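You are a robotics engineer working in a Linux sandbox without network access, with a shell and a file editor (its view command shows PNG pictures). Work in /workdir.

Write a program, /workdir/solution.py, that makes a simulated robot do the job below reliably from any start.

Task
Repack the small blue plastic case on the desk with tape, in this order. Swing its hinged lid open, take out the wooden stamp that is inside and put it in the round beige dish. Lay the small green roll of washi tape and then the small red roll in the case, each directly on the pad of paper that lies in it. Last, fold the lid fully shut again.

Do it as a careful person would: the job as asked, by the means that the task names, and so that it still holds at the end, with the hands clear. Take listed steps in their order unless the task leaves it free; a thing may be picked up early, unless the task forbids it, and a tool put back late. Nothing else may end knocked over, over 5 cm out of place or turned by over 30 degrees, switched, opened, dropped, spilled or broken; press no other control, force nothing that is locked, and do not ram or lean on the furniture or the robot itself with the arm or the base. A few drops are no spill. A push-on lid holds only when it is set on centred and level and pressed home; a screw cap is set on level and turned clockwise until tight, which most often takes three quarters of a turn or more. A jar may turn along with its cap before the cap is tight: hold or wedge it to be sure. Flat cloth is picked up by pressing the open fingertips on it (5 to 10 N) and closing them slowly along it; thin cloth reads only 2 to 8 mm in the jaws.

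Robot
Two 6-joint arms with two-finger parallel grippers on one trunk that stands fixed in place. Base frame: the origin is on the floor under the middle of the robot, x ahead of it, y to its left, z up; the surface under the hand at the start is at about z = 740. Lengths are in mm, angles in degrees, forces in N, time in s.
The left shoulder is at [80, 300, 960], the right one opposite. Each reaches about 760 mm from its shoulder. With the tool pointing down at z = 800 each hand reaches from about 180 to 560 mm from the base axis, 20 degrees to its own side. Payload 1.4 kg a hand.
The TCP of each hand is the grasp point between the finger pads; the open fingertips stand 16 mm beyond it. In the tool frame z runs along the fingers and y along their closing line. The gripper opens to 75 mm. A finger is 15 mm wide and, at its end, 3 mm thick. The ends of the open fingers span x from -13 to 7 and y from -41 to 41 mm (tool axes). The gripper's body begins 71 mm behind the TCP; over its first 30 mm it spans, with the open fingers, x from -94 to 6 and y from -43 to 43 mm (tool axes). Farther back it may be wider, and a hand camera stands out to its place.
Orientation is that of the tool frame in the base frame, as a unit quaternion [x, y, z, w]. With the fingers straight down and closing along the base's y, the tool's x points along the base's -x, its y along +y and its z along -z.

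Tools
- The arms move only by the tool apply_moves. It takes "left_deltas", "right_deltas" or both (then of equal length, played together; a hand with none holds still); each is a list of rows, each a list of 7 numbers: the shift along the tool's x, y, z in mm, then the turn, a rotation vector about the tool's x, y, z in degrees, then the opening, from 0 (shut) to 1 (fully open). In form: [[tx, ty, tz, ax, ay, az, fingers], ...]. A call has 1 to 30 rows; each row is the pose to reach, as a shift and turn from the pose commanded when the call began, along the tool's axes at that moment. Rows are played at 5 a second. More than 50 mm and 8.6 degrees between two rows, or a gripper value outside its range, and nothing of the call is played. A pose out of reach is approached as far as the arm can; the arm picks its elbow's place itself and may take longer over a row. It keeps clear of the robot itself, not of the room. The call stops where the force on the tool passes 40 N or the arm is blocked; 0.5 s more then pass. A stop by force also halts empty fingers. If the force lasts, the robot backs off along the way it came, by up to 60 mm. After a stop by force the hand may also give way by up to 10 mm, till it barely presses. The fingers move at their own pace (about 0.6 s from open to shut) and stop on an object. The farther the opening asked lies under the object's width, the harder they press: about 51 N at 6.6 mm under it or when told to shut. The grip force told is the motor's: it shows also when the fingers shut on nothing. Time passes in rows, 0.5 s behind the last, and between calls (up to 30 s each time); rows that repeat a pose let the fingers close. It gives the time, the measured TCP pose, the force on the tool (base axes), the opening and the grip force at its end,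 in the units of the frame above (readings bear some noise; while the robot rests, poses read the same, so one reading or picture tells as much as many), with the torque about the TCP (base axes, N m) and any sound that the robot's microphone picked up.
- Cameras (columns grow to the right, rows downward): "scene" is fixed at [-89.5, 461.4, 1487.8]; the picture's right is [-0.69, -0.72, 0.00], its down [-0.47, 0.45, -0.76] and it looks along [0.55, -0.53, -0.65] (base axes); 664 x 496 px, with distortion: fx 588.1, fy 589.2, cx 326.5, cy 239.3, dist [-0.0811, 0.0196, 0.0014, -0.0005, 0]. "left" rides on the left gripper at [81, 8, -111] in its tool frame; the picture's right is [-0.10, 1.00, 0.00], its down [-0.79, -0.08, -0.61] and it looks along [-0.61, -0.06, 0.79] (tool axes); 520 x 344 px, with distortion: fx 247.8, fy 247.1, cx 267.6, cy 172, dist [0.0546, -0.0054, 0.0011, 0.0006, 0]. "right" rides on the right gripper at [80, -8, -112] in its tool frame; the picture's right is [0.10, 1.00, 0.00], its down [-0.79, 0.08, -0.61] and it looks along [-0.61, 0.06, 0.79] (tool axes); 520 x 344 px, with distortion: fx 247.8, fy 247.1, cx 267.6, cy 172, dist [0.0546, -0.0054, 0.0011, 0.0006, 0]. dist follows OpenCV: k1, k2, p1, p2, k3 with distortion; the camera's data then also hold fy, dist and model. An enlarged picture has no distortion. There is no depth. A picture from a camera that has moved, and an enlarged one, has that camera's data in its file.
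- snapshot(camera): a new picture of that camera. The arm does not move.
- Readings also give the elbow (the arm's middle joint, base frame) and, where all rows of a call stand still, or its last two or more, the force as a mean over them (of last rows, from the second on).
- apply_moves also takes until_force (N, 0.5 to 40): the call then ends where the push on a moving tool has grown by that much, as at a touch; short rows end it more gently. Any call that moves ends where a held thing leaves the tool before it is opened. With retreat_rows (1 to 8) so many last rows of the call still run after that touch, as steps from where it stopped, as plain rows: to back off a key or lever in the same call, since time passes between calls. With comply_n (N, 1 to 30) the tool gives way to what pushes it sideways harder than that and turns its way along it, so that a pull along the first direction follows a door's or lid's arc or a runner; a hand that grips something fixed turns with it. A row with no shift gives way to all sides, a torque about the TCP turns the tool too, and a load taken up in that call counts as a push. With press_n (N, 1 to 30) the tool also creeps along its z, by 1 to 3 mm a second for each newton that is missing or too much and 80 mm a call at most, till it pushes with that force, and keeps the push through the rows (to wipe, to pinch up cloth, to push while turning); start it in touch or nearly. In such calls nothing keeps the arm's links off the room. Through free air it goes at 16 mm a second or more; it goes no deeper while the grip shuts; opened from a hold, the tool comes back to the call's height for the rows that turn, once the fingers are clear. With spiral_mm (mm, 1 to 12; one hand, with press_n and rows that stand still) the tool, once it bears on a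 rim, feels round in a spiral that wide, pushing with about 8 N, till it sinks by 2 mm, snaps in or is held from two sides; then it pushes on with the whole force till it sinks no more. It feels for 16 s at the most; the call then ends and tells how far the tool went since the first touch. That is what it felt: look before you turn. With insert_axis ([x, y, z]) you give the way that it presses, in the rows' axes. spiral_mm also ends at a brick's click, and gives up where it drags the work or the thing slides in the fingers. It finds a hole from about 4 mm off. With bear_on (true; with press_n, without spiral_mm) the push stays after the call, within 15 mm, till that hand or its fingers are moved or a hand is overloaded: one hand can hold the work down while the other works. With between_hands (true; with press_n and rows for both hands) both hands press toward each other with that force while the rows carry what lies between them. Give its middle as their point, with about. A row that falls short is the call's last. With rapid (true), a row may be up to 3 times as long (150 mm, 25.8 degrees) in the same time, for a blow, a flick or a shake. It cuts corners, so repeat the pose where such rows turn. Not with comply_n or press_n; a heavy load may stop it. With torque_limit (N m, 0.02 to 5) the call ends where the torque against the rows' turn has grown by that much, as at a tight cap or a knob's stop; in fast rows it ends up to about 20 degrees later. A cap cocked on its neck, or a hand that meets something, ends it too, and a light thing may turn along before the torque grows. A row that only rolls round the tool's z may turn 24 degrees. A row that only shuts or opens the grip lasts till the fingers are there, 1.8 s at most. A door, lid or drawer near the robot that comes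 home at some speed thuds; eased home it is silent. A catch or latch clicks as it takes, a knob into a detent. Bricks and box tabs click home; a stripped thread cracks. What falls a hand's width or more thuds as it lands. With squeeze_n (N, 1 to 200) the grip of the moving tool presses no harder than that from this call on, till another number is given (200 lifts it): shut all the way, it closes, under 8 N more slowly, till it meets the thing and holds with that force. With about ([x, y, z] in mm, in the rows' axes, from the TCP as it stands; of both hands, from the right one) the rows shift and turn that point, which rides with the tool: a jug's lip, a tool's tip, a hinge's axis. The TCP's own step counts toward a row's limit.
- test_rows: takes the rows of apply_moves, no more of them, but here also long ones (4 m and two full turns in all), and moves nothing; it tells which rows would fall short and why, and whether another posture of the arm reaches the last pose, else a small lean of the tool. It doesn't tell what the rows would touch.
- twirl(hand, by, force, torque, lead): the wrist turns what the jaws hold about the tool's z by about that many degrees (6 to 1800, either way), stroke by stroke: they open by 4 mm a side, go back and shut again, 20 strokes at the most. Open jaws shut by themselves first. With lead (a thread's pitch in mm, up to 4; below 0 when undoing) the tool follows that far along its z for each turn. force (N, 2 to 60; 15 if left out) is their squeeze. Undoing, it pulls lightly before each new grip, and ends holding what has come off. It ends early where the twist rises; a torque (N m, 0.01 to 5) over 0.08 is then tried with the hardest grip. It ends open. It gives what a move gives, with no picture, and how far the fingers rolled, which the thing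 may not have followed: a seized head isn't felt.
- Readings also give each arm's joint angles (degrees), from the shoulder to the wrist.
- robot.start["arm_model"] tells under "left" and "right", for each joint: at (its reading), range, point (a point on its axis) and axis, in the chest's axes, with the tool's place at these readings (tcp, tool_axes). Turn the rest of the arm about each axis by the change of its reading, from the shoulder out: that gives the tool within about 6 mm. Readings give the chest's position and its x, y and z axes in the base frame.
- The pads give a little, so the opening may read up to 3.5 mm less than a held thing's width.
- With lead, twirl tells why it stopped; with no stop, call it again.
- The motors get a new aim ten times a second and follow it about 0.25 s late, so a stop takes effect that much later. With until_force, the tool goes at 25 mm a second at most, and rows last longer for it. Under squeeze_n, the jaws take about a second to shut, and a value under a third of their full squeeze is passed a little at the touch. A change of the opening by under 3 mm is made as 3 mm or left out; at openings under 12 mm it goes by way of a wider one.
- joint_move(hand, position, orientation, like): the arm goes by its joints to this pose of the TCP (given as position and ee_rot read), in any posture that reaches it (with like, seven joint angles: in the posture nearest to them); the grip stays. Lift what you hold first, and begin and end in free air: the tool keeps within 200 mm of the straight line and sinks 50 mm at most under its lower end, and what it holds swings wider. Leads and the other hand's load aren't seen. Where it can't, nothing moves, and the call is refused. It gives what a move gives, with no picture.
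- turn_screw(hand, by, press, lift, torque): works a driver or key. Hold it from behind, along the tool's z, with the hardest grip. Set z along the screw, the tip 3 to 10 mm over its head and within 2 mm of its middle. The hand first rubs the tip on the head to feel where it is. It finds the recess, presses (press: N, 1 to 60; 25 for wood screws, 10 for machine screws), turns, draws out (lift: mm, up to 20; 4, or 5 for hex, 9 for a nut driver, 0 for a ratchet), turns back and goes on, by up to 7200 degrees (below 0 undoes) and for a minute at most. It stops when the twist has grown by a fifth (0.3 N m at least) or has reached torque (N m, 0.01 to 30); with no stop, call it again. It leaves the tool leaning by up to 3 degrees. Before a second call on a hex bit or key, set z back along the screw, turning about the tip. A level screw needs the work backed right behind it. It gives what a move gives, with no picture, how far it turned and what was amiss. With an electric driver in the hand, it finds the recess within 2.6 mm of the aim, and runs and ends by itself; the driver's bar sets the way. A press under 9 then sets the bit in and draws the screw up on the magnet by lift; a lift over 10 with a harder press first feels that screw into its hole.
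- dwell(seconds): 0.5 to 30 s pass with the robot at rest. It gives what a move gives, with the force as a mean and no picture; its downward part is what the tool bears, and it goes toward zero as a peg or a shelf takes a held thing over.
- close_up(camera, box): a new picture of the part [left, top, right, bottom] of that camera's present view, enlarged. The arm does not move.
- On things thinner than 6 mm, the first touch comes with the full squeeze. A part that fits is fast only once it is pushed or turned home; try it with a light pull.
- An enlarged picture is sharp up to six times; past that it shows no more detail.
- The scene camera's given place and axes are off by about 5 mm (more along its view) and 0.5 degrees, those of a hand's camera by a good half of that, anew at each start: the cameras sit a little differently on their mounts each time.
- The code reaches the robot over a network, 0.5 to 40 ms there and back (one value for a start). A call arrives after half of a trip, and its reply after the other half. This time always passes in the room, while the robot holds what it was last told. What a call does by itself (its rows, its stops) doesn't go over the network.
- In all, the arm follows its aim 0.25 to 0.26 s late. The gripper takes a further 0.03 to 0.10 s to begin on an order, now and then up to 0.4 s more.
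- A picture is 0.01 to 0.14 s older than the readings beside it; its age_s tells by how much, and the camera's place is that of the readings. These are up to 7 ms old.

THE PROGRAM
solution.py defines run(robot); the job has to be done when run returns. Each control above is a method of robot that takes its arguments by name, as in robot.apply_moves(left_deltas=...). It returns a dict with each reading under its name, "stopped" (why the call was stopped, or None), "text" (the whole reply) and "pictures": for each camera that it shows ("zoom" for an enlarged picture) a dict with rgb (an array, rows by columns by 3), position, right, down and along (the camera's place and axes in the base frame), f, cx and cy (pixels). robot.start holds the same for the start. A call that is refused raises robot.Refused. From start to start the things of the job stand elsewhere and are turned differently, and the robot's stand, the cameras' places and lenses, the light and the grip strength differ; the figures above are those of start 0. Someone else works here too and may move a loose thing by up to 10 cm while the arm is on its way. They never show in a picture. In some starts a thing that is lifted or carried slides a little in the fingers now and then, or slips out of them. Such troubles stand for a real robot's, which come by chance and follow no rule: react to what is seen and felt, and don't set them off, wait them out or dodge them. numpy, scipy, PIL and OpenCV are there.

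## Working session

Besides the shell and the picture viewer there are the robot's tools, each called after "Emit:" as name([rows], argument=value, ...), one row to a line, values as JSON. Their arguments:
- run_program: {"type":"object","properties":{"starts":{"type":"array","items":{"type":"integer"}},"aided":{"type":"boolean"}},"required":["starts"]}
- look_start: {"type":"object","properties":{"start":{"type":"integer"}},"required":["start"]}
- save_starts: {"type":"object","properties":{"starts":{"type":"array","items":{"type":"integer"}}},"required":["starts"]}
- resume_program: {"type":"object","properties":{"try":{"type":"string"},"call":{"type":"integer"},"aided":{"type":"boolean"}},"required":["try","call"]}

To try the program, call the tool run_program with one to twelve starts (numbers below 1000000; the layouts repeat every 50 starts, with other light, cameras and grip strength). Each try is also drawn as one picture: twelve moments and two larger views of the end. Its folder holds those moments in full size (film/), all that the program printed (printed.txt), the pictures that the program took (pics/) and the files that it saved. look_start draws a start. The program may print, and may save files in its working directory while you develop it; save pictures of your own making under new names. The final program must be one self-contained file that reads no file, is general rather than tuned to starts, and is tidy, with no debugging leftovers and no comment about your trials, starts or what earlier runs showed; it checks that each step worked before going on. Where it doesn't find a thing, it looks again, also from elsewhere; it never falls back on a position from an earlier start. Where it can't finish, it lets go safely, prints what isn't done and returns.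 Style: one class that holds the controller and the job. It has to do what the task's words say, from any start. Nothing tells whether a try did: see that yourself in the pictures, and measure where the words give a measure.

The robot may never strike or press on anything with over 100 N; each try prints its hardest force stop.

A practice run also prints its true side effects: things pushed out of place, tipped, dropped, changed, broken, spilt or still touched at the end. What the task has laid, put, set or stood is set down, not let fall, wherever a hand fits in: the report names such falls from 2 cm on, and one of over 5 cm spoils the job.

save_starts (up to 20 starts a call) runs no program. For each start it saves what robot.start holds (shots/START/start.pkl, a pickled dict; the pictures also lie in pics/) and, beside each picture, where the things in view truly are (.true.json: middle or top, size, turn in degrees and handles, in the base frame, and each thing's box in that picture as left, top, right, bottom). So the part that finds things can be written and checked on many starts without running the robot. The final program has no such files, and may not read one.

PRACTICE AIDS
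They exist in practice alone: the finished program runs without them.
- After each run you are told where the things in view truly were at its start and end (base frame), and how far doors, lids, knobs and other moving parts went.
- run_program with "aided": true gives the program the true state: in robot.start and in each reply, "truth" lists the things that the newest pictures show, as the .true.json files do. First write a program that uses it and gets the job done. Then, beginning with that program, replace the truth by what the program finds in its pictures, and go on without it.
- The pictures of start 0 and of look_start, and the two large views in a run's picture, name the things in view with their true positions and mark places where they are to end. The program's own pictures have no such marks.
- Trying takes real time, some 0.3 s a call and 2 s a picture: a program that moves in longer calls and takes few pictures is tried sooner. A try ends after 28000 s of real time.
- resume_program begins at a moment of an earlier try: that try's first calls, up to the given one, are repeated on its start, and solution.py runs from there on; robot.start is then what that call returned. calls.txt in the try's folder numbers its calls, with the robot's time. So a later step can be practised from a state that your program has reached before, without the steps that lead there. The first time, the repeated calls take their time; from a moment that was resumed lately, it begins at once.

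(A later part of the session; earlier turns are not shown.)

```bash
                count = max(count, int(np.ceil(np.linalg.norm(b[0] - a[0]) / 45)),
                            int(np.ceil(np.linalg.norm(turn_between(a[1], b[1])) / 7.5)))
            for part in np.arange(1, count + 1) / count:
                poses.append({hand: (before[hand] + (angles - before[hand]) * part, width)
                              for hand, (angles, width) in row.items()})
            before = {hand: row[hand][0] for hand in hands}
        for first in range(0, len(poses), 30):
            batch = poses[first:first + 30]
            deltas = {hand + "_deltas": [self.delta(hand, *pose[hand]) for pose in batch] for hand in hands}
            try:
                self.take_reading(self.robot.apply_moves(**deltas, **options))
            except self.robot.Refused as refusal:
                self.goal.update(dict.fromkeys(hands))
                raise RuntimeError(refusal) from refusal
            self.sent.update({hand: batch[-1][hand][0] for hand in hands})
            if self.now["stopped"] or "out of reach" in self.now["text"]:
                for hand in HANDS if self.now["stopped"] else hands:
                    self.resync(hand)
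                self.adrift.update(hands)
                return False
        return True

    def delta(self, hand, angles, width):
        """The robot's row for a joint command and an opening."""
        (origin, axes, _), (tcp, spin, _) = self.chain(hand, self.sent[hand]), self.chain(hand, angles)
        return np.r_[axes.T @ (tcp - origin), axes.T @ turn_between(axes, spin), width / OPEN].tolist()

    def move(self, step=35.0, rest=1, **paths):
        """Lead the named hands together through their aims, then rest for some rows. False if it was cut short."""
        paths = {hand: path if isinstance(path, list) else [path] for hand, path in paths.items()}
        angles = {hand: self.true_joints(hand, self.state) if self.goal[hand] is None else self.goal[hand]
                  for hand in paths}
        rows = []
        for aims in zip(*paths.values()):
            legs, count = {}, 1
            for hand, aim in zip(paths, aims):
                tcp, axes, _ = self.chain(hand, angles[hand])
                begin, twist = tcp + axes @ aim.point, turn_between(axes, aim.axes)
                load = np.r_[aim.force, np.cross(aim.axes @ aim.point / 1000, aim.force)]
                legs[hand] = aim, begin, axes, twist, self.load[hand], load
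                effort = 6 * np.linalg.norm(load[:3] - self.load[hand][:3])
                count = max(count, int(np.ceil((np.linalg.norm(aim.at - begin) + effort) / step)),
                            int(np.ceil(np.linalg.norm(twist) / 6)))
            for part in np.arange(1, count + 1) / count:
                row = {}
                for hand, (aim, begin, axes, twist, old, new) in legs.items():
                    spin = turn(*twist * part) @ axes
                    reached = self.solve(hand, begin + (aim.at - begin) * part - spin @ aim.point, spin, angles[hand])
                    self.way[hand] = np.clip(self.way[hand] + (reached - angles[hand]) / 0.3, -1, 1)
                    self.trim[hand] *= np.exp(-np.abs(reached - angles[hand]) / 3)
                    angles[hand], self.load[hand] = reached, old + (new - old) * part
                    if aim.width is not None:
                        self.width[hand] = aim.width
                    row[hand] = self.command(hand, reached), self.width[hand]
                rows.append(row)
        self.goal.update(angles)
        arrived = self.play(rows + rows[-1:] * rest)
        if arrived and rest > 1:
            self.catch_up(*paths)
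        return arrived

    def go(self, **how):
        """A move that has to arrive."""
        if not self.move(**how):
            raise RuntimeError(self.now["stopped"] or "a pose was out of reach")

    def settle(self, *hands, within=2.5, tries=3):
        """In free air, work off what joint friction and sag leave of the way to the last aim."""
        for _ in range(tries):
            row = {}
            for hand in hands:
                if self.goal[hand] is None:
                    continue
                tcp, axes, _ = self.chain(hand, self.goal[hand])
                short = np.linalg.norm(tcp + axes @ TIP - self.where(hand)[0])
                if short > 14:
                    raise RuntimeError("something holds the arm back")
                if short < within:
                    continue
                miss = self.goal[hand] - self.true_joints(hand, self.state)
                way = np.where(np.abs(miss) > 0.08, np.sign(miss), self.way[hand])
                self.trim[hand] += np.where(way * self.way[hand] > 0.5, 0.7, 0.1) * miss
                self.way[hand] = way
                row[hand] = self.command(hand, self.goal[hand]), self.width[hand]
            if not row:
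                break
            self.play([row, row])

    def grip(self, hand, width, **options):
        """Open or shut the jaws where they stand."""
        self.width[hand] = width
        self.play([{hand: (self.sent[hand], width)}] * 3, **options)

    # ------------------------------------------------------------------------------------------------- the estimate

    def belief(self, name):
        return self.state[self.slots[name]].copy()

    def assume(self, name, pose, spread):
        """Set what is believed of a thing, unrelated to all that was seen before."""
        slot = self.slots[name]
        self.state[slot] = pose
        self.cover[slot, :] = self.cover[:, slot] = 0
        self.cover[slot, slot] = np.square(spread) + 1e-4
        self.known.add(name)

    def adopt(self, name, pose):
        """Believe a thing to be at about this pose."""
        if name == "case":
            self.assume(name, pose, [25, 25, 0.3, 10, 1.5 if pose[4] > 45 else 0, 4 if pose[5] > 45 else 0])
        else:
            self.assume(name, pose, [25, 25, 1, 20] if name == "stamp" else [25, 25, 0.3, 0])

    def adopt_lid(self, angle):
        self.adopt("case", [*self.belief("case")[:5], angle])

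    def doubt(self, name, spread):
        """Make the first values of a part of the estimate less certain."""
        slot = self.slots[name][:len(spread)]
        self.cover[slot, slot] += np.square(spread)

    def case_stands(self):
        return self.belief("case")[4] > 45

    def lid_is_up(self):
        return self.belief("case")[5] > 45

    def lid_is_caught(self):
        return self.belief("case")[5] < AJAR / 2

    def on_case(self, points, pose=None, lid=False):
        """Base coordinates of points of the case's body or lid."""
        pose = self.belief("case") if pose is None else pose
        points = np.array(points, float)
        if lid:
            points = (points - HINGE) @ turn(y=pose[5]).T + HINGE
        return ((points - HEEL) @ turn(y=pose[4]).T + HEEL) @ turn(z=pose[3]).T + pose[:3]

    def solids(self, name, state):
        """The convex parts of a thing, in base coordinates."""
        pose = state[self.slots[name]]
        if name == "case":
            return [self.on_case(LID, pose, True), self.on_case(BODY, pose), self.on_case(TAB, pose, True),
                    self.on_case(LABEL, pose)]
        return [SHAPES[name] @ turn(z=pose[3]).T + pose[:3]]

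    def ground(self, name, spot):
        """Height of what a thing rests on at this place."""
        if "case" in self.known and name != "dish":
            case = self.belief("case")
            if (np.abs((spot[:2] - case[:2]) @ turn(z=case[3])[:2, :2]) < [70, 80]).all():
                return DESK + PAD
        return DESK

    def in_case(self, name):
        return name in self.known and self.ground(name, self.belief(name)) > DESK

    def rests(self, name):
        """The ways in which a thing may rest, as poses at the base's origin."""
        if name != "case":
            levels = (DESK, DESK + PAD) if name == "stamp" else (DESK,)
            return [np.array([0, 0, level, 0.0]) for level in levels]
        yaw, _, lid = self.belief("case")[3:]
        return [np.array([0, 0, DESK, yaw, tilt, lid]) for tilt in self.tilts]

    @staticmethod
    def regress(residual, value, prior, information, scale, sigma, rounds):
        """Robust Gauss-Newton fit against a Gaussian prior; also gives the information gained."""
        miss = residual(value)
        slopes = np.array([(residual(value + 0.01 * unit) - miss) / 0.01 for unit in np.eye(len(value))]).T
        begin = value
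        for _ in range(rounds):
            weights = 1 / (1 + ((miss + slopes @ (value - begin)) / scale) ** 2) / sigma ** 2
            gained = slopes.T @ (slopes * weights[:, None])
            pull = information @ (prior - begin) - slopes.T @ (weights * miss)
            value = begin + np.linalg.solve(information + gained, pull)
        return value, gained

    # -------------------------------------------------------------------------------------------------- the cameras

    @staticmethod
    def told_place(picture):
        """A camera's position and axes as the robot tells them."""
        axes = Rotation.from_matrix(np.array([picture["right"], picture["down"], picture["along"]]).T).as_matrix()
        return np.array(picture["position"], float), axes

    def camera(self, name, picture, state):
        """Lens, position and axes of a camera, with the errors that the state holds."""
        errors = state[self.slots[name]]
        if name == "scene":
            origin, axes = self.told_place(picture)
            return picture, origin + errors[:3], turn(*errors[3:]) @ axes
        tcp, spin, _ = self.chain(name, self.true_joints(name, state))
        origin, axes = self.mount[name]
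        return picture, tcp + spin @ (origin + errors[6:9]), spin @ turn(*errors[9:]) @ axes

    @staticmethod
    def project(camera, points):
        lens, origin, axes = camera
        local = (points - origin) @ axes
        x, y = local[:, :2].T / np.maximum(local[:, 2], 5)
        k1, k2, p1, p2 = lens.get("dist", np.zeros(5))[:4]
        r = np.minimum(x * x + y * y, 3)
        gain = 1 + k1 * r + k2 * r * r
        return np.c_[lens["f"] * (x * gain + 2 * p1 * x * y + p2 * (r + 2 * x * x)) + lens["cx"],
                     lens.get("fy", lens["f"]) * (y * gain + p1 * (r + 2 * y * y) + 2 * p2 * x * y) + lens["cy"]]

    def region(self, camera, corners):
        """The pixels that a convex solid covers."""
        inside = np.zeros(camera[0]["rgb"].shape[:2], np.uint8)
        if (corners.mean(0) - camera[1]) @ camera[2][:, 2] > 10:
            outline = self.project(camera, corners).clip(-2000, 2000).astype(np.int32)
            cv2.fillConvexPoly(inside, cv2.convexHull(outline), 1)
        return inside > 0

    def find_mount(self, hand):
        """Place the hand's camera in the tool frame by the outline of the open fingertips."""
        picture = self.robot.start["pictures"][hand]
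        tcp, spin, _ = self.chain(hand, self.joints[hand])
        origin, axes = self.told_place(picture)
        origin, axes = spin.T @ (origin - tcp), spin.T @ axes
        dark = -gaussian_filter(picture["rgb"].max(2) / 255, 0.7)
        points, along, sense = [], [], []
        for side in (1, -1):
            rim = np.array([[6.3, 5.2, 0], [5.9, 2.7, 16], [5.9, 0, 16], [-5.3, 0, 16], [-22.3, 0, -4]])
            rim[:, 1] = side * (rim[:, 1] + self.now[hand + "_width"] / 2)
            for i, count in enumerate((8, 2, 5, 10)):
                for part in np.linspace(0.15, 0.85, count) if count > 2 else (0.35, 0.65):
                    points.append(rim[i] + (rim[i + 1] - rim[i]) * part)
                    along.append(rim[i + 1] - rim[i])
                    sense.append(-side)
        points, along, shift = np.array(points), np.array(along), np.zeros(3)

        def shown(offset, spots=points):
            return self.project((picture, origin + offset, axes), spots)

        def residual(offset):
            return ((shown(offset) - found) * normals).sum(1)[good]

        for reach in (16, 12, 8, 4, 2):
            tangent = shown(shift, points + 0.01 * along) - shown(shift)
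            normals = tangent[:, ::-1] * [1, -1] * (np.array(sense) / np.linalg.norm(tangent, axis=1))[:, None]
            found, good = self.find_edges(dark, shown(shift), normals, reach, 0.08)
            shift, _ = self.regress(residual, shift, np.zeros(3), np.eye(3) * (reach / 16) ** 2, reach / 4, 1.0, 6)
        self.mount[hand], self.told_mount[hand] = (origin + shift, axes), origin

    def snap(self, name):
        """A new picture. An arm's errors are the less certain the farther it has moved since its last one."""
        picture = self.robot.snapshot(camera=name)["pictures"][name]
        if name != "scene":
            origin, axes = self.told_place(picture)
            spin = axes @ self.mount[name][1].T
            self.joints[name] = self.solve(name, origin - spin @ self.told_mount[name], spin, self.joints[name])
            travel = np.abs(self.joints[name] - self.seen_at.get(name, self.joints[name]))
            self.doubt(name, 0.08 + 0.008 * travel + 0.002 * travel.max())
            self.seen_at[name] = self.joints[name].copy()
        return picture

    @staticmethod
    def colours(picture):
        """Maps in which each thing's edges stand out and masks of its colour, taking the desk for white."""
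        image = gaussian_filter(picture["rgb"].astype(np.float32), (0.7, 0.7, 0))
        top, low = image.max(2), image.min(2)
        pale = (top > 0.7 * np.percentile(top, 90)) & (top - low < 0.25 * top) & (top < 252)
        image /= np.median(image[pale] if pale.sum() > 200 else image.reshape(-1, 3), 0) + 1e-3
        r, g, b = np.moveaxis(image, 2, 0)
        hue, rich, value = np.moveaxis(cv2.cvtColor(image, cv2.COLOR_RGB2HSV), 2, 0)
        masks = {name: (np.abs((hue - middle + 180) % 360 - 180) < span) & (rich > least) & (rich <= most)
                 & (value > 0.22) for name, (middle, span, least, most) in HUES.items()}
        masks["bare"] = (rich < 0.14) & (value > 0.62)
        maps = {"case": b - r, "red": r - g, "green": g - (r + b) / 2, "dish": r - b, "stamp": r - b,
                "light": (r + g + b) / 3, "hue": hue, "hand": ((rich < 0.3) & (value < 0.52)).astype(np.float32),
                "bulk": gaussian_filter(binary_fill_holes(masks["case"]).astype(np.float32), 1)}
        return maps, masks

    def view(self, name, picture):
        """A camera and the colour masks of its picture, without the green pad and what is in the jaws."""
        camera, masks = self.camera(name, picture, self.state), self.colours(picture)[1]
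        if "case" in self.known:
            masks["green"] &= ~self.region(camera, self.on_case(BODY))
        if self.held and self.holds(self.held.hand):
            at, axes = self.where(self.held.hand, TCP)
            free = ~self.region(camera, at + 1.3 * self.held.corners @ axes.T)
            masks = {key: mask & free for key, mask in masks.items()}
        return camera, masks

    def patch(self, camera, corners):
        """The pixels of the last picture that show a convex patch and aren't hidden by the hand."""
        inside = self.region(self.camera(camera, self.picture, self.state), corners)
        return inside & (self.colours(self.picture)[0]["hand"] == 0)

    # ----------------------------------------------------------------------------------------- finding by the colour

    @staticmethod
    def glare(camera, body):
        """The faces of the case's body that are seen at so flat an angle that they may mirror the desk."""
        for face in FACES:
            normal, ray = body[face].mean(0) - body.mean(0), camera[1] - body[face].mean(0)
            if 0 < normal @ ray < 0.36 * np.linalg.norm(normal) * np.linalg.norm(ray):
                yield face

    def agreement(self, name, view, state):
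        """How well a thing's outline at this state covers its colour in a view: about 1 at best."""
        rim, solid, hollow, glossy = range(1, 5)
        camera, masks = view
        parts, pose = self.solids(name, state)[:2], state[self.slots[name]]
        if (np.vstack(parts).mean(0) - camera[1]) @ camera[2][:, 2] < 30:
            return 0.0
        hulls = [cv2.convexHull(self.project(camera, part).clip(-2000, 2000).astype(np.float32))[:, 0]
                 for part in parts]
        area, corners = max(cv2.contourArea(hull) for hull in hulls) + 1, np.vstack(hulls)
        band = int(2 + 0.12 * np.sqrt(area))
        low = np.maximum(corners.min(0) - band, 0).astype(int)
        high = np.minimum(corners.max(0) + band + 1, masks[name].shape[::-1]).astype(int)
        if (high <= low).any():
            return 0.0

        zones, window = np.zeros((high - low)[::-1], np.uint8), np.s_[low[1]:high[1], low[0]:high[0]]
        hulls = [np.round((hull - low) * 8).astype(np.int32) for hull in hulls]
        cv2.polylines(zones, hulls, True, rim, 2 * band, shift=3)
        for hull in hulls:
            cv2.fillConvexPoly(zones, hull, solid, shift=3)
        patches = [(CORE + pose[:3], hollow)] if name in ROLLS else []
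        if name == "case":
            patches = [(parts[1][face], glossy) for face in self.glare(camera, parts[1])]
            patches += [(self.on_case(MOUTH, pose), hollow)] if pose[5] > 45 else []
        for patch, zone in patches:
            patch = np.round((self.project(camera, patch).clip(-2000, 2000) - low) * 8).astype(np.int32)
            cv2.fillConvexPoly(zones, cv2.convexHull(patch), zone, shift=3)

        own, bare, blue = (np.bincount(zones[masks[key][window]], minlength=5) for key in (name, "bare", "case"))
        every = np.bincount(zones.ravel(), minlength=5)
        seen = own[solid] + own[glossy] + bare[solid]
        hidden = max(area - seen - every[hollow], 0)
        cover = (own[solid] + own[glossy] - own[rim] - 0.5 * bare[solid]) / (seen + 0.5 * hidden + 1)
        return cover * min(1.0, 2.5 * (bare[rim] + blue[rim]) / (every[rim] + 1)) if cover > 0 else cover

    def spots(self, name, view, level):
        """Where the larger patches of a thing's colour lie within the arms' reach, were they at this height."""
        (lens, origin, axes), masks = view
        joined = cv2.morphologyEx(masks[name].astype(np.uint8), cv2.MORPH_CLOSE, np.ones((5, 5), np.uint8))
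        _, _, stats, middles = cv2.connectedComponentsWithStats(joined)
        size, found = np.ptp(BODY if name == "case" else SHAPES[name], axis=0).prod() ** (2 / 3), []
        for area, (u, v) in zip(stats[1:, cv2.CC_STAT_AREA], middles[1:]):
            ray = axes @ [(u - lens["cx"]) / lens["f"], (v - lens["cy"]) / lens["f"], 1]
            depth = (level - origin[2]) / min(ray[2], -1e-3)
            spot = origin + ray * depth
            if 240 < spot[0] < 700 and abs(spot[1]) < 560 and 0.1 < area * (depth / lens["f"]) ** 2 / size < 6:
                found.append((area, spot))
        return [spot for _, spot in sorted(found, key=lambda pair: -pair[0])[:4]]

    def polish(self, name, views, pose):
        """Shift and turn a pose by ever smaller steps till it agrees best with the views."""
        steps = np.diag({"case": [24, 24, 0, 12, 0, 0], "stamp": [10, 10, 0, 24]}.get(name, [12, 12, 0, 0]))
        state = self.state.copy()

        def worth(trial):
            state[self.slots[name]] = trial
            each = [self.agreement(name, view, state) for view in views]
            return sum(max(part, 0.2 * part) for part in each), max(each)

        best = worth(pose)
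        for scale in (1, 0.5, 0.25, 0.12):
            shifts = [sign * scale * step for step in steps if step.any() for sign in (1, -1)]
            for _ in range(6):
                gain, shift = max(((worth(pose + shift), shift) for shift in shifts), key=lambda pair: pair[0])
                if gain <= best:
                    break
                best, pose = gain, pose + shift
        return *best, pose

    def search(self, name, views):
        """The pose in which a thing agrees best with the views, and its agreement with the best of them."""
        guesses = [self.belief(name)] if name in self.known else []
        for rest in self.rests(name):
            state = self.state.copy()
            state[self.slots[name]] = rest
            middle = np.vstack(self.solids(name, state)[:2]).mean(0)
            guesses += [rest + np.pad((spot - middle)[:2], (0, len(rest) - 2))
                        for view in views for spot in self.spots(name, view, middle[2])]
        found, most = (None, 0.0), -np.inf
        for index, guess in enumerate(guesses):
            total, best, pose = self.polish(name, views, guess)
            total -= 0.05 * (index > 0)
            if total > most and (name == "case" or abs(self.ground(name, pose) - pose[2]) < 8):
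                found, most = (pose, best), total
        return found

    def spy(self, name):
        """Find a thing roughly with all the cameras as they stand."""
        pose, score = self.search(name, [self.view(camera, self.snap(camera)) for camera in ("scene", *HANDS)])
        if score > 0.35:
            self.adopt(name, pose)
        return score > 0.35

    # -------------------------------------------------------------------------------------- measuring by the outline

    @staticmethod
    def find_edges(image, pixels, normals, reach, contrast):
        """Along each normal, the place where the image falls most steeply, and whether it falls enough."""
        steps = np.arange(-reach - 2, reach + 2.1, 0.5)
        line = pixels[:, None] + normals[:, None] * steps[None, :, None]
        values = map_coordinates(image, [line[..., 1], line[..., 0]], order=1, mode="nearest")
        fall, steps = values[:, :-4] - values[:, 4:], steps[2:-2]
        best = np.argmax(fall * np.exp(-0.5 * (steps / reach) ** 2), 1).clip(1, len(steps) - 2)
        a, b, c = (fall[np.arange(len(best)), best + i] for i in (-1, 0, 1))
        found = pixels + normals * (steps[best] + 0.25 * np.clip((a - c) / (a - 2 * b + c - 1e-9), -2, 2))[:, None]
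        inside = (found > 3).all(1) & (found < np.array(image.shape[::-1]) - 4).all(1)
        return found, (b > contrast) & inside

    def silhouette(self, camera, solid, covers):
        """Points on the outline of a convex solid, as mixes of its corners, with their pixels and normals.

        Left out are those that lie deeper than its margin within one of the covering solids.
        """
        lens, origin, axes = camera

        def flat(points):
            local = (points - origin) @ axes
            return (lens["f"] * local[:, :2] / np.maximum(local[:, 2:], 5)).astype(np.float32)

        if ((solid - origin) @ axes[:, 2]).min() < 10:
            return np.zeros((0, len(solid))), np.zeros((0, 2)), np.zeros((0, 2))
        corners, unit = flat(solid), np.eye(len(solid))
        ring = cv2.convexHull(corners, returnPoints=False).ravel()
        mix, along, owed = [], [], 0.0
        for i, j in zip(ring, np.roll(ring, -1)):
            length = min(600.0, np.linalg.norm(corners[i] - corners[j]))
            count, owed = divmod(owed + length / 4, 1)
            for part in (np.arange(count) + 0.5) / max(count, 1):
                if length < 20 or min(part, 1 - part) * length > 3:
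                    mix.append(unit[i] * (1 - part) + unit[j] * part)
                    along.append(solid[j] - solid[i])
        mix, along = np.reshape(mix, (-1, len(solid))), np.reshape(along, (-1, 3))
        pixels, spots = self.project(camera, mix @ solid), flat(mix @ solid)
        tangent = self.project(camera, mix @ solid + 0.01 * along) - pixels
        normals = tangent[:, ::-1] * [1, -1] / (np.linalg.norm(tangent, axis=1)[:, None] + 1e-12)
        free = (pixels > 0).all(1) & (pixels < lens["rgb"].shape[1::-1]).all(1)
        for cover, margin in covers:
            hull = cv2.convexHull(flat(cover))
            for i in np.flatnonzero(free):
                free[i] = cv2.pointPolygonTest(hull, spots[i].tolist(), True) < margin
        return mix[free], pixels[free], normals[free]

    def match(self, name, picture, maps, thing, state, reach):
        """Pair outline points of a thing with edges within reach in the picture."""
        camera, solids = self.camera(name, picture, state), self.solids(thing, state)
        image, whole = maps["bulk" if thing == "case" and reach > 10 else thing], slice(None)
        outlines = [(0, whole, [], 1)]
        if thing == "case":
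            lid, body, tab, label = solids
            outlines = [(0, whole, [(body, 1), (tab, -1)], 1), (1, whole, [(lid, -1.5), (tab, -1)], 1)]
            outlines += [(1, face, [], -1) for face in self.glare(camera, body)]
            front = np.cross(label[1] - label[0], label[2] - label[0])
            if reach <= 6 and front @ (camera[1] - label[0]) > 30 * np.linalg.norm(front):
                outlines.append((3, whole, [], -1))
        own, case = (np.linalg.norm(state[self.slots[key]][:3] - camera[1]) for key in (thing, "case"))
        pairs = []
        for part, corners, covers, sign in outlines:
            mix, pixels, normals = self.silhouette(camera, solids[part][corners], covers)
            if len(mix):
                found, good = self.find_edges(sign * image, pixels, normals, reach, 0.06)
                hand, light, blue = (map_coordinates(maps[key], (found + 3 * normals).T[::-1], order=1, mode="nearest")
                                     for key in ("hand", "light", "case"))
                good &= hand < 0.3 if thing == "stamp" else light > (0.3 if thing in ROLLS else 0.45)
                if thing not in ("case", "stamp") and case < own + 50:
                    good &= blue < 0.15
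                pairs.append((part, mix[good] @ np.eye(len(solids[part]))[corners], found[good], normals[good]))
        return pairs

    def track(self, name, picture, maps, thing, guess):
        """Fit a thing's outline to a picture, and with it the camera's and the arm's errors.

        Gives the fit's merit, the number of outline points that lie on an edge, the new state and its covariance.
        """
        state = self.state.copy()
        state[self.slots[thing]] = guess
        used = np.r_[self.slots[name], self.slots[thing]]
        prior = self.cover[np.ix_(used, used)]
        information = np.linalg.inv(prior)

        def residual(values):
            trial = state.copy()
            trial[used] = values
            camera, solids = self.camera(name, picture, trial), self.solids(thing, trial)
            return np.concatenate([((self.project(camera, mix @ solids[part]) - found) * normals).sum(1)
                                   for part, mix, found, normals in pairs])

        for reach in (26, 14, 10, 6, 4, 3, 2) if thing == "case" else (14, 10, 6, 4, 3, 2):
            pairs = self.match(name, picture, maps, thing, state, reach)
            if sum(len(pair[1]) for pair in pairs) < 8:
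                return -np.inf, 0, self.state, self.cover
            state[used], gained = self.regress(residual, state[used], self.state[used], information,
                                               reach / 4, 1.5 + reach / 4, 5)
        hits, change = np.exp(-0.5 * residual(state[used]) ** 2).sum(), state[used] - self.state[used]
        gain = self.cover[:, used] @ information
        cover = self.cover - gain @ (prior - np.linalg.inv(information + gained)) @ gain.T
        return hits - 0.5 * change @ information @ change, hits, self.state + gain @ change, (cover + cover.T) / 2

    def fits(self, camera, name, pose):
        """Fits of a thing to the last picture: from where it is believed to be, and afresh from about this pose."""
        maps, before = self.colours(self.picture)[0], (self.state.copy(), self.cover.copy(), set(self.known))
        fits = []
        if name in self.known:
            self.doubt(name, [1.0, 1.0, 0, 0.5])
            fits += [self.track(camera, self.picture, maps, name, guess) for guess in (self.belief(name), pose)]
        self.adopt(name, pose)
        for nudge in ((0, 0), (12, 0), (-12, 0), (0, 12), (0, -12)) if name == "case" else ((0, 0),):
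            merit, *rest = self.track(camera, self.picture, maps, name, pose + np.pad(nudge, (0, len(pose) - 2)))
            fits.append((merit - 6 - 0.05 * abs(merit), *rest))
        self.state, self.cover, self.known = before
        return fits

    def see(self, camera, name):
        """Measure a thing in a new picture, wherever it shows in it. False if it doesn't show well."""
        def agreement():
            return self.agreement(name, self.view(camera, self.picture), self.state)

        self.picture = self.snap(camera)
        pose, score = self.search(name, [self.view(camera, self.picture)])
        if pose is None or score < 0.3 and name != "case":
            return False
        before, fits = (self.state.copy(), self.cover.copy()), self.fits(camera, name, pose)
        if name == "case" and not self.lid_is_up():
            # A lid that is down is either caught or ajar: fit the other of the two as well.
            pose[5] = self.state[self.slots[name][5]] = AJAR if pose[5] < AJAR / 2 else 0
            fits += [(merit - 3, *rest) for merit, *rest in self.fits(camera, name, pose)]
        _, hits, self.state, self.cover = max(fits, key=lambda fit: fit[0])
        if hits >= (60 if name == "case" else 12) * (1 if agreement() > 0.4 else 2):
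            self.known.add(name)
            return True
        self.state, self.cover = before
        return name != "case" and name in self.known and agreement() > 0.6

    def see_in_case(self, camera, name):
        """Find a roll on the pad in the last picture, by its coloured top round a pale core."""
        camera, colour = self.camera(camera, self.picture, self.state), self.colours(self.picture)[0][name]
        spots = self.on_case(block(np.arange(-46, 47, 2), np.arange(-56, 57, 2), (PAD,)))
        ring = np.array([turn(z=angle)[:, 0] for angle in range(0, 360, 15)])
        far = ring[ring @ (spots.mean(0) - camera[1]) > 0]

        def sample(points):
            pixels = self.project(camera, (spots[:, None] + points).reshape(-1, 3))
            return map_coordinates(colour, pixels.T[::-1], order=1).reshape(len(spots), -1)

        top = sample(20.5 * ring + [0, 0, 15])
        core = sample(np.vstack([15.7 * ring + [0, 0, 15], 15 * far + [0, 0, 12]]))
        contrast = np.percentile(top, 20, axis=1) - np.percentile(np.abs(core), 80, axis=1)
        self.known.discard(name)
        if contrast.max() > 0.05:
            self.assume(name, [*spots[np.argmax(contrast)], 0], [2, 2, 0, 0])
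        return name in self.known
EOF
cat > src/job.py <<'EOF'

    # ----------------------------------------------------------------------------------------------- getting around

    @staticmethod
    def hand_outline(width, roll):
        """Points over the hull of a hand and of its wrist, which doesn't roll with it, in the tool frame."""
        body = block((-94, 6), (-43, 43), (-71, -101))
        wrist = block((-97, 35), (-32, 32), (-134, -200)) @ turn(z=-roll).T + [-43.5, 0, 0]
        camera = np.array([[x, y, z] for x, z in ((98, -98), (64, -124), (114, -119), (80, -145)) for y in (-30, 30)])
        finger = np.array([[-5, 3, 16], [6, 3, 16], [0, 32, -58], [-86, 32, -58]]) + [0, width / 2, 0]
        return np.vstack([(part + (part[:, None] - part) * share).reshape(-1, 3)
                          for part in (body, wrist, camera, finger, finger * [1, -1, 1])
                          for share in (0.125, 0.25, 0.375, 0.5)])

    def room(self, hand, aim):
        """How far a hand at this aim keeps from the case, the robot's stand and the clutter round the work."""
        def gap(spots, low, high):
            beyond = np.maximum(np.subtract(low, spots), spots - high)
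            return (np.linalg.norm(np.maximum(beyond, 0), axis=1) + np.minimum(beyond.max(1), 0)).min()

        points = (self.hand_outline(aim.width, self.posture(hand, aim)[0][5]) - aim.point) @ aim.axes.T + aim.at
        case = self.belief("case")
        body = (points - case[:3]) @ turn(z=case[3])
        lid = (body - HINGE) @ turn(y=case[5]) + HINGE
        gaps = [gap(lid, (-78, -80, 56), (70, 80, 60)), points[:, 0].min() - STAND]
        gaps += [gap(points - self.anchor[:3], low, high) for low, high in CLUTTER]
        for (axis, half), sign in product(enumerate((70, 80)), (1, -1)):
            low, high = np.array([-70.0, -80, 0]), np.array([70.0, 80, 56])
            low[axis], high[axis] = sign * (half - 1) - 1, sign * (half - 1) + 1
            gaps.append(gap(body, low, high))
        return min(gaps)

    def approach(self, hand, spot, pitch, width, headings, shorts):
        """Of the aims on these headings and so far short of a spot, the one in easy reach that leaves most room."""
        shoulder = self.chest[0] + self.chest[1] @ self.robot.start["arm_model"][hand]["point"][0]
        bearing = np.degrees(np.arctan2(spot[1] - shoulder[1], spot[0] - shoulder[0]))
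        options = []
        for heading, short in product(headings, shorts):
            aim = Aim(spot - turn(z=heading) @ [short, 0, 0], facing(heading, pitch), width, TCP)
            room, leeway = self.room(hand, aim), self.posture(hand, aim)[1]
            if room > -3 and leeway > 1:
                detour = 0.03 * abs(heading - bearing) + 0.05 * short
                options.append((min(room, 22) + 2 * min(leeway, 8) - detour, aim))
        if not options:
            raise RuntimeError("there is no room to reach in")
        return max(options, key=lambda option: option[0])[1]

    @staticmethod
    def above(aim, back, up):
        """An aim drawn back along the fingers and raised."""
        return aim._replace(at=aim.at - back * aim.axes[:, 2] + [0, 0, up])

    def holds(self, hand):
        return self.held is not None and self.held.hand == hand and abs(self.now[hand + "_width"] - self.held.girth) < 5

    def travel(self, hand, aim):
        """Go to an aim at a safe height and by a lane in front of the lid, with open jaws unless they hold a thing."""
        at, axes = self.where(hand, TCP)
        end, width = aim.at - aim.axes @ aim.point, 0 if self.holds(hand) else OPEN
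        level, lane = max(CLEAR, end[2]), max(self.belief("case")[0] - 40, NEAR)
        path = [Aim([*at[:2], max(at[2], CLEAR)], axes, None, TCP)]
        if abs(at[1] - end[1]) > 60 or np.linalg.norm(turn_between(axes, aim.axes)) > 30:
            path += [Aim([np.clip(at[0], NEAR, lane), at[1], max(at[2], level)], axes, width, TCP),
                     Aim([np.clip(end[0], NEAR, lane), end[1], level], aim.axes, width, TCP)]
        path += [Aim([*end[:2], level], aim.axes, width, TCP), Aim(end, aim.axes, width, TCP)]
        self.go(**{hand: path}, step=25, rest=2)

    def park(self, hand):
        """Take a hand out of the way, to its own side of the case."""
        x, y, z = self.anchor[:3] + [-70, 265 * SIDE[hand], 170]
        self.travel(hand, Aim(np.array([max(x, NEAR), y, z]), facing(0, 12)))

    # ------------------------------------------------------------------------------------------ the case and its catch

    @staticmethod
    def clamp(*stages):
        """Paths on which the inner pads of both hands' lower fingers act as one wide gripper.

        A stage: the middle between the pads, heading, pitch, gap to the case, squeeze and lift (N a hand).
        """
        paths = {hand: [] for hand in HANDS}
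        for middle, yaw, pitch, gap, squeeze, lift in stages:
            for hand, side in SIDE.items():
                spin = turn(z=yaw)
                axes = spin @ turn(y=-pitch) @ turn(x=-45 * side) @ facing(0, 5)
                paths[hand].append(Aim(middle + spin @ [0, side * (80 + gap), 0], axes, OPEN,
                                       TIP + [0, side * OPEN / 2, 0], spin @ [0, -side * squeeze, lift]))
        return paths

    def measure_case(self):
        """Look at the case with both hands from where they are, or with every camera. Whether both hands saw it."""
        for _ in range(2):
            places = [self.belief("case") for hand in HANDS if self.see(hand, "case")]
            if len(places) < 2 or apart(*places) < 12:
                break
            for hand in HANDS:
                self.doubt(hand, [1.5] * 6)
        if not places and not self.spy("case"):
            raise RuntimeError("the case is not to be seen")
        return len(places) == 2

    def take_case(self, grip, pitch):
        """Bring both hands beside the case, measure it and clamp it at this point of its own frame."""
        for _ in range(4):
            middle, yaw = self.on_case(grip), self.belief("case")[3]
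            aloof = turn(z=yaw) @ ([0, 0, 20] if self.case_stands() else [-30, 0, 55])
            self.go(**self.clamp((middle + aloof, yaw, 0, 45, 0, 0)), rest=2)
            if self.measure_case() and np.linalg.norm(self.on_case(grip) - middle) < 20:
                break
        middle, yaw = self.on_case(grip), self.belief("case")[3]
        self.go(**self.clamp((middle + [0, 0, 15], yaw, pitch, 14, 0, 0), (middle, yaw, pitch, 9, 0, 0)), step=15)
        self.settle(*HANDS)
        self.go(**self.clamp((middle, yaw, pitch, 0, 0, 0)), step=4, rest=0)
        self.go(**self.clamp((middle, yaw, pitch, 0, SQUEEZE, 0)), step=10)
        return middle, yaw

    def carry_case(self, stages):
        """Move the clamped case through stages of middle, heading, pitch and lift; it swivels between the pads."""
        self.move(**self.clamp(*[(at, yaw, pitch, 0, SQUEEZE, lift) for at, yaw, pitch, lift in stages]), step=7)

    def leave_case(self, middle, yaw, pitch, away):
        stages = [(middle + [0, 0, 3], yaw, pitch, 0, 0, 0), (middle + [0, 0, 12], yaw, pitch, 15, 0, 0),
                  (middle + away, yaw, 0, 45, 0, 0)]
        for _ in range(3):
            if self.move(**self.clamp(*stages), step=12, rest=2):
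                break

    def stand_case(self):
        """Lift the case by its front end, so that it swivels about its rear edge, and stand it on its back."""
        middle, yaw = self.take_case([-44, 0, 24], 8)
        if self.home is None:
            self.home = self.belief("case")
        spot, spin = np.array([max(self.anchor[0] - 70, NEAR - 10), middle[1], DESK + 115]), turn(z=yaw)
        self.carry_case([(middle + spin @ [-6, 0, 46], yaw, 5, 0.7), (middle + spin @ [-16, 0, 81], yaw, 0, 0.7),
                         (spot + [-15, 0, 20], 0, -8, 1.3), (spot + [-15, 0, 3], 0, -10, 0), (spot, 0, -10, -1)])
        self.leave_case(spot, 0, -10, [0, 0, 20])
        self.adopt("case", [spot[0] - 94, spot[1], DESK, 0, 90, 0])
        self.measure_case()

    def pry(self, foot, push):
        """Press one fingertip on the standing case's top and spread the other against the lid's tab."""
        hand = self.lid_hand()
        side, width = SIDE[hand], 47 - foot

        def aim(height, spread=0, force=(0, 0, 0), place=foot):
            spin = turn(z=self.belief("case")[3])
            axes = spin @ turn(y=-np.degrees(3.6 / (width + 3))) @ facing(-90 * side, 0)
            return Aim(self.on_case([-70 - height, 0, place]), axes, width + spread,
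                       TIP - [0, side * ((width + spread) / 2 + 3), 0], spin @ force)

        beside = Aim(self.on_case([-125, 110 * side, 30]), facing(-90 * side, 30))
        self.go(**{hand: [beside, aim(45, 40, place=5)]}, rest=2)
        self.see(hand, "case")
        self.go(**{hand: aim(16)}, step=15, rest=2)
        self.see(hand, "case")
        self.go(**{hand: aim(11)}, step=15)
        self.settle(hand, within=1.3)
        self.go(**{hand: aim(0)}, step=4, rest=0)

        jacobian = self.chain(hand, self.joints[hand])[2][:3]
        give = 1000 * jacobian @ (jacobian / STIFFNESS).T
        hardest = min(PRESS + 3, PRESS_REACH / np.linalg.norm(give @ [push / 25, 0, -1]))
        if self.move(**{hand: [aim(0, 0, [0, 0, -12]), aim(0, 0, [push / 2, 0, -20])]}, step=12, rest=2):
            force = [push, 0, -min(hardest, 20 * PRESS / max(self.now[hand + "_force"][2], 10))]
            for spread in (0, 3, 6, 9, 12):
                if not self.move(**{hand: aim(0, spread, force)}):
                    break

        spread = self.width[hand] - width
        self.move(**{hand: [aim(0, spread), aim(15, spread), aim(45, 40, place=5)]}, step=15, rest=2)
        self.doubt("case", [3, 3, 0, 2])
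        self.see(hand, "case")
        self.go(**{hand: beside._replace(at=self.on_case([-125, 140 * side, 30]))})

    def lay_case(self):
        """Carry the standing case back to its place, land its rear edge and lower it about that edge."""
        middle, yaw = self.take_case([-44, 0, 36], -10)
        place = self.home.copy()
        place[0] = np.clip(FAR, place[0] - 30, place[0] - 5)
        stages = [(middle + [0, 0, 18], yaw, -10, 1.3)]
        for x, z, pitch, lift in ((28, 130, 25, 1.3), (12, 120, 25, 0.5), (-12, 116, 22, 0), (-38, 108, 16, 0),
                                  (-60, 95, 8, 0), (-72, 78, 0, 0.3), (-64, 55, 0, 0.6), (-41, 38, 0, 0)):
            stages.append((self.on_case([x, 0, z], place), place[3], pitch, lift))
        self.carry_case(stages)
        self.leave_case(stages[-1][0], place[3], 0, turn(z=place[3]) @ [-30, 0, 45])
        self.adopt("case", [*place[:4], 0, self.belief("case")[5]])
        self.measure_case()

    def release_catch(self):
        """Go on from how the case is seen to lie, till it is flat on the desk with its lid off the catch."""
        self.tilts = (0, 90)
        for _ in range(12):
            to_pry = self.lid_is_caught() and self.pries
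            if self.case_stands() and to_pry:
                self.pry(*self.pries.pop(0))
            elif self.case_stands():
                self.lay_case()
            elif to_pry:
                self.stand_case()
            else:
                break
        if self.case_stands() or self.lid_is_caught():
            raise RuntimeError("the lid's catch does not let go")
        self.tilts = (0,)

    # ------------------------------------------------------------------------------------------------------ the lid

    def lid_hand(self):
        """The hand on whose side the case lies, with the other one taken out of its way."""
        hand, other = HANDS if self.belief("case")[1] >= 0 else HANDS[::-1]
        self.park(other)
        return hand

    def cage(self, hand, angle, width=30):
        """The aim with the lid's tab loosely between the open jaws, at this angle of the lid."""
        pose = np.r_[self.belief("case")[:5], angle]
        slope, lean, depth = (np.interp(angle, (20, 75, WIDE), values)
                              for values in ((48, 55, 67), (5, 35, 40), (-76, -72, -69)))
        axes = turn(z=pose[3]) @ turn(y=slope - 90) @ facing(-90 * SIDE[hand], lean)
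        return Aim(self.on_case([depth, 0, 57.5], pose, True), axes, width, TCP)

    def swing(self, hand, start, end):
        angles = np.linspace(start, end, int(abs(end - start) / 8) + 2)[1:]
        self.go(**{hand: [self.cage(hand, angle) for angle in angles]}, step=11)

    def over_lid(self, hand, width):
        """The aim from which a hand comes to the upright lid's edge."""
        return Aim(self.on_case([-30, 15 * SIDE[hand], 225]), facing(-40 * SIDE[hand], 20), width)

    def look_in(self, hand):
        """Look down on the case from in front of where its lid rises. Whether the lid is off the case's mouth."""
        side = SIDE[hand]
        for _ in range(3):
            case = self.belief("case")
            self.travel(hand, Aim(self.on_case([-55, 25 * side, 135]), facing(case[3] - 25 * side, 14)))
            if self.see(hand, "case") and apart(self.belief("case"), case) < 25:
                return self.colours(self.picture)[1]["case"][self.patch(hand, self.on_case(MOUTH))].mean() < 0.8
            self.spy("case")
        raise RuntimeError("the case is not to be seen")

    def raise_lid(self, hand):
        """Lift the tab on one finger, swing the lid wide and leave it upright, where it stays."""
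        axes, finger = self.cage(hand, 0).axes, TIP - [0, 25 * SIDE[hand], 0]
        self.go(**{hand: [Aim(self.on_case([-100, 40 * SIDE[hand], 115]), axes, 60),
                          Aim(self.on_case([-84, 0, 68]), axes, 60)]}, rest=2)
        self.see(hand, "case")
        axes = self.cage(hand, 0).axes
        self.go(**{hand: Aim(self.on_case([-83, 0, 43]), axes, 50, finger)}, step=15)
        self.settle(hand)
        self.go(**{hand: [Aim(self.on_case([-70, 0, z]), axes, 50, finger) for z in (43, 70)]}, step=4, rest=0)
        self.go(**{hand: self.cage(hand, 22)}, step=8, rest=0)
        self.swing(hand, 22, WIDE)
        self.swing(hand, WIDE, UPRIGHT - 1)
        loose = self.cage(hand, UPRIGHT + 1, 56)
        self.go(**{hand: [loose, self.above(loose, 45, 0)]}, step=8)
        self.go(**{hand: self.over_lid(hand, OPEN)})
        self.adopt_lid(UPRIGHT)

    def open_lid(self):
        self.release_catch()
        hand = self.lid_hand()
        self.raise_lid(hand)
        if not self.look_in(hand):
            self.adopt_lid(AJAR)
            raise RuntimeError("the lid did not stay up")
        self.park(hand)

    def lower_lid(self, hand):
        """Lead the lid down by its tab till it rests on the catch."""
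        angle = self.belief("case")[5]
        loose = self.cage(hand, angle, 56)
        self.go(**{hand: [self.over_lid(hand, 56), self.above(loose, 45, 0)]})
        self.go(**{hand: loose}, step=8)
        self.go(**{hand: self.cage(hand, angle)})
        self.swing(hand, angle, 14)
        low = self.cage(hand, 6, 38)
        self.go(**{hand: [low, self.above(low, 35, 0)]}, step=6)
        self.adopt_lid(AJAR)

    def press_lid(self, hand):
        """Press on the lid's front, harder by steps, till the catch clicks."""
        def aim(height, force=0.0):
            return Aim(self.on_case([-56, 0, height]), facing(self.belief("case")[3] - 25 * SIDE[hand], 10), 20,
                       force=np.array([0, 0, -force]))

        self.go(**{hand: aim(95)}, rest=2)
        self.see(hand, "case")
        self.go(**{hand: aim(62)}, step=6, rest=0)
        for force in (6, 11, 16, 21, 25):
            if not self.move(**{hand: aim(60, force)}, step=12, rest=2) or "click" in self.now["text"]:
                break
        self.move(**{hand: [aim(62), aim(90)]}, step=15)

    def shut_lid(self):
        hand = self.lid_hand()
        self.doubt("case", [2, 2, 0, 1, 0, 3 * self.lid_is_up()])
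        if self.look_in(hand):
            self.lower_lid(hand)
            if self.look_in(hand):
                self.adopt_lid(UPRIGHT)
                raise RuntimeError("the lid did not come down")
        elif self.lid_is_up():
            self.adopt_lid(AJAR)
        self.press_lid(hand)
        self.go(**self.clamp((self.on_case([-74, 0, 85]), self.belief("case")[3], 0, 45, 0, 0)), rest=2)
        if not self.measure_case() or not self.lid_is_caught():
            raise RuntimeError("the lid's catch has not taken")

    # -------------------------------------------------------------------------------------------- the stamp and rolls

    def watch(self, hand, spot, height=95):
        """Turn a hand's camera on a spot of the desk."""
        headings, shorts = np.arange(-60, 61, 15), (15, 40, 80, 130)
        self.travel(hand, self.approach(hand, np.r_[spot[:2], DESK + height], 20, OPEN, headings, shorts))

    def sight(self, hand, name):
        """Measure a thing from close by; where it isn't as believed, search the desk for it from several places."""
        vantages = [self.anchor[:3] + [x, y * SIDE[hand], 0] for x, y in ((-30, 250), (40, 170), (30, 350), (-60, 140))]
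        if name == "stamp" and name not in self.known | self.handled:
            self.adopt(name, [*self.on_case([30, 0, PAD]), 0])
        elif name not in self.known:
            self.spy(name)
        for _ in range(10):
            if name in self.known:
                believed = self.belief(name)
                if self.in_case(name):
                    self.look_in(hand)
                else:
                    self.watch(hand, believed)
                if not self.see(hand, name):
                    self.known.remove(name)
                elif apart(self.belief(name), believed) < 40:
                    return
            elif vantages:
                self.watch(hand, vantages.pop(0), 170)
                if not self.see(hand, name) and not self.spy(name) and name == "stamp":
                    self.look_in(hand)
                    self.see(hand, name)
        raise RuntimeError(f"the {NAMES[name]} is not to be seen")

    def is_still_there(self, hand, name):
        """Whether a new picture shows a thing where it was believed to be."""
        believed = self.belief(name)
        return self.see(hand, name) and apart(self.belief(name), believed) <= 15

    def grasp(self, hand, name):
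        """The aim at which the open jaws stand round a thing."""
        pose = self.belief(name)
        if name == "stamp":
            yaws = [yaw for yaw in pose[3] + np.arange(-720, 721, 180) if -115 < yaw < 115]
            return self.approach(hand, pose[:3] + [0, 0, 21], REACH_IN, 56, yaws, [9])
        width, headings = (60, np.arange(-30, 51, 10)) if self.in_case(name) else (70, np.arange(-60, 101, 10))
        return self.approach(hand, pose[:3] + [0, 0, 18], REACH_IN, width, headings, [5])

    def pick(self, hand, name):
        """Grip a thing, looking at it again on the way down, and note how it lies in the hand."""
        has_outline = name == "stamp" or not self.in_case(name)
        if has_outline:
            self.sight(hand, name)
        self.travel(hand, self.above(self.grasp(hand, name), 25, 45 if self.in_case(name) else 15))
        for back, up in ((12, 18), (0, 12)):
            if has_outline and not self.is_still_there(hand, name):
                raise RuntimeError(f"the {NAMES[name]} is no longer where it was")
            aim = self.grasp(hand, name)
            self.go(**{hand: self.above(aim, back, up)}, step=12, rest=2)
        self.settle(hand)
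        self.go(**{hand: aim}, step=5)
        self.grip(hand, 0, squeeze_n=GRIP)
        self.handled.add(name)
        (at, axes), girth = self.where(hand, TCP), self.now[hand + "_width"]
        if abs(girth - GIRTH[name]) > 6:
            self.grip(hand, aim.width)
            raise RuntimeError(f"the jaws missed the {NAMES[name]}")
        self.held = Held(hand, girth, (self.belief(name)[:3] - at) @ axes * [1, 0, 1],
                         (self.solids(name, self.state)[0] - at) @ axes, aim)

    def place_on_pad(self, name):
        """Where a roll is to lie: in its own berth, or farther from the other roll if that lies too near."""
        spot, other = self.on_case(BERTHS[name]), ROLLS[1 - ROLLS.index(name)]
        if self.in_case(other):
            away = (spot - self.belief(other)[:3]) * [1, 1, 0]
            spot += away * max(0.0, 57 / np.linalg.norm(away) - 1)
        return spot

    def berth(self, hand, name):
        """The aim at which the held thing rests in its place."""
        if name == "stamp":
            spot, width, headings = self.belief("dish")[:3] + [0, 0, 5], 48, np.arange(-60, 61, 10)
        else:
            spot, width, headings = self.place_on_pad(name), 56, self.belief("case")[3] + np.arange(-10, 31, 10)
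        aim = self.approach(hand, spot + [0, 0, 19], REACH_IN, width, headings, [5])
        return aim._replace(at=spot - aim.axes @ self.held.foot)

    def put(self, hand, aim):
        """Set the held thing down at an aim and draw the hand away."""
        if not self.holds(hand):
            raise RuntimeError("the jaws have lost what they held")
        self.go(**{hand: self.above(aim, 0, 20)._replace(width=None)}, step=12)
        self.settle(hand, tries=2)
        self.go(**{hand: aim._replace(width=None, force=np.array([0, 0, -1.0]))}, step=4, rest=2)
        if self.where(hand, TCP)[0][2] - aim.at[2] > 9:
            raise RuntimeError("something is in the way of setting down")
        self.held = None
        self.grip(hand, aim.width)
        self.go(**{hand: self.above(aim, 5, 25)}, step=8, rest=0)
        self.go(**{hand: self.above(aim, 20, 65)}, step=20)

    def is_stowed(self, hand, name):
        """Look whether the stamp's wood shows in the dish, or a roll lies in its place on the pad."""
        if name == "stamp":
            self.sight(hand, "dish")
            hue, dish = self.colours(self.picture)[0]["hue"], self.belief("dish")[:3]
            inner, whole = (self.patch(hand, dish + corners) for corners in (prism(36, 36, 36, (35,)), SHAPES["dish"]))
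            return (np.abs(hue[inner] - np.median(hue[whole & ~inner]) - 17) < 9).mean() > 0.12
        self.look_in(hand)
        return self.see_in_case(hand, name) and apart(self.belief(name), self.place_on_pad(name)) < 12

    def stow(self, hand, name):
        """Take the stamp to the dish or a roll to the pad."""
        if not self.holds(hand):
            self.held = None
            if name in self.handled and self.is_stowed(hand, name):
                self.park(hand)
                return
            self.pick(hand, name)
        if name == "stamp":
            self.sight(hand, "dish")
        self.travel(hand, self.above(self.berth(hand, name), 15, 55))
        if not self.is_still_there(hand, "dish" if name == "stamp" else "case"):
            if name == "stamp":
                self.sight(hand, "dish")
            else:
                self.look_in(hand)
            self.travel(hand, self.above(self.berth(hand, name), 15, 55))
        self.put(hand, self.berth(hand, name))
        if not self.is_stowed(hand, name):
            raise RuntimeError(f"the {NAMES[name]} does not lie in its place")
        self.park(hand)

    # ------------------------------------------------------------------------------------------------------ the job

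    def survey(self):
        """Find the case; each hand's looks at it from two sides also tell how far that arm is off its readings."""
        headings = [25, 50]
        while not self.spy("case"):
            if not headings:
                raise RuntimeError("the case is not to be seen")
            heading = headings.pop(0)
            self.go(**{hand: Aim(self.where(hand, TCP)[0], facing(-heading * side, 15), OPEN, TCP)
                       for hand, side in SIDE.items()}, rest=2)
        self.anchor = self.belief("case")
        for name in ("dish", *ROLLS):
            self.spy(name)
        for hand, side in SIDE.items():
            yaw = self.belief("case")[3]
            for at, axes in (([-105, 55 * side, 120], facing(yaw - 15 * side, 25)),
                             ([-70, 125 * side, 110], turn(z=yaw) @ turn(x=-45 * side) @ facing(0, 5))):
                self.go(**{hand: Aim(self.on_case(at), axes, OPEN)}, rest=2)
                self.see(hand, "case")
        self.anchor = self.belief("case")

    def back_off(self):
        """Raise the hands that are low, with their jaws as they are."""
        for hand in HANDS:
            at, axes = self.where(hand, TCP)
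            self.move(**{hand: Aim([*at[:2], max(at[2], CLEAR)], axes, None, TCP)}, step=12, rest=2)

    def withdraw(self):
        """Put what is still in a hand back where it was taken, and take the hands out of the way."""
        for hand in HANDS:
            if self.holds(hand):
                self.travel(hand, self.above(self.held.source, 15, 55))
                self.put(hand, self.held.source)
            if self.anchor is not None:
                self.park(hand)

    def attempt(self, words, step):
        """Try a step again after each setback, going on from what is then seen and felt."""
        for _ in range(TRIES):
            try:
                step()
                return True
            except (RuntimeError, ValueError, cv2.error) as setback:
                print(f"Trying to {words}: {setback}")
                with suppress(RuntimeError):
                    self.back_off()
        return False

    def run(self):
        steps = [("find the case", self.survey),
                 ("open the lid", self.open_lid),
                 ("put the stamp in the dish", lambda: self.stow("left", "stamp")),
                 ("lay the green roll in the case", lambda: self.stow("right", "green")),
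                 ("lay the red roll in the case", lambda: self.stow("right", "red")),
                 ("shut the lid", self.shut_lid)]
        while steps and self.attempt(*steps[0]):
            del steps[0]
        undone = [words for words, _ in steps]
        if not self.attempt("clear the hands", self.withdraw):
            undone.append("clear the hands")
        print("Not done: " + "; ".join(undone) if undone else "The case is repacked and shut.")
EOF
cat > src/tail.py <<'EOF'


def run(robot):
    Repacker(robot).run()
EOF
cat > tools/mkfinal.sh <<'EOF'
#!/bin/bash
cd /workdir; cat src/core.py src/job.py src/tail.py > solution.py; python -c "import solution"
EOF
chmod +x tools/mkfinal.sh; tools/mk.sh; awk 'length>120{print FILENAME": "FNR": "length}' src/core.py src/job.py; python -m pyflakes --version 2>&1 | head -1; python -m pycodestyle --version 2>&1 | head -1; cat tools/rp.py; python --version
```

```text
python3.13: No module named pyflakes
python3.13: No module named pycodestyle
# rp.py run [dir] : replay a run's vision events through the present code; overlays in /tmp/rp/run
import sys,os,shutil,glob; sys.path.insert(0,'/workdir/tools')
from replay import *
def replay(run,g,hook=None,upto=10**9):
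    run=os.path.basename(glob.glob(f'/workdir/runs/{run}*')[0]); out='/tmp/rp/'+run
    shutil.rmtree(out,ignore_errors=True); os.makedirs(out); os.chdir(out)
    r=Replay(run); d=g['Dev'](r)
    for name,a,k,n,(j,s,w) in pickle.load(open(f'/workdir/runs/{run}/events.pkl','rb')):
        if n>=upto: break
        r.i=d.robot.n=n; d.robot.log=r.log[:n+1]; d.joints,d.sent,d.width=j,s,w
        d.now=[x[2] for x in r.log[:n+1] if x[0]!='snapshot' and 'left_width' in x[2]][-1]
        if hook is None or not hook(d,name,a,n): getattr(d,name)(*a,**k)
    return d
def code(): return load('/workdir/src/core.py','/workdir/src/job.py','/workdir/src/dev.py')
if __name__=='__main__':
    g=code()
    for run in sys.argv[1:]:
        replay(run,g); print(run); print(open('out.txt').read())
Python 3.13.15
```

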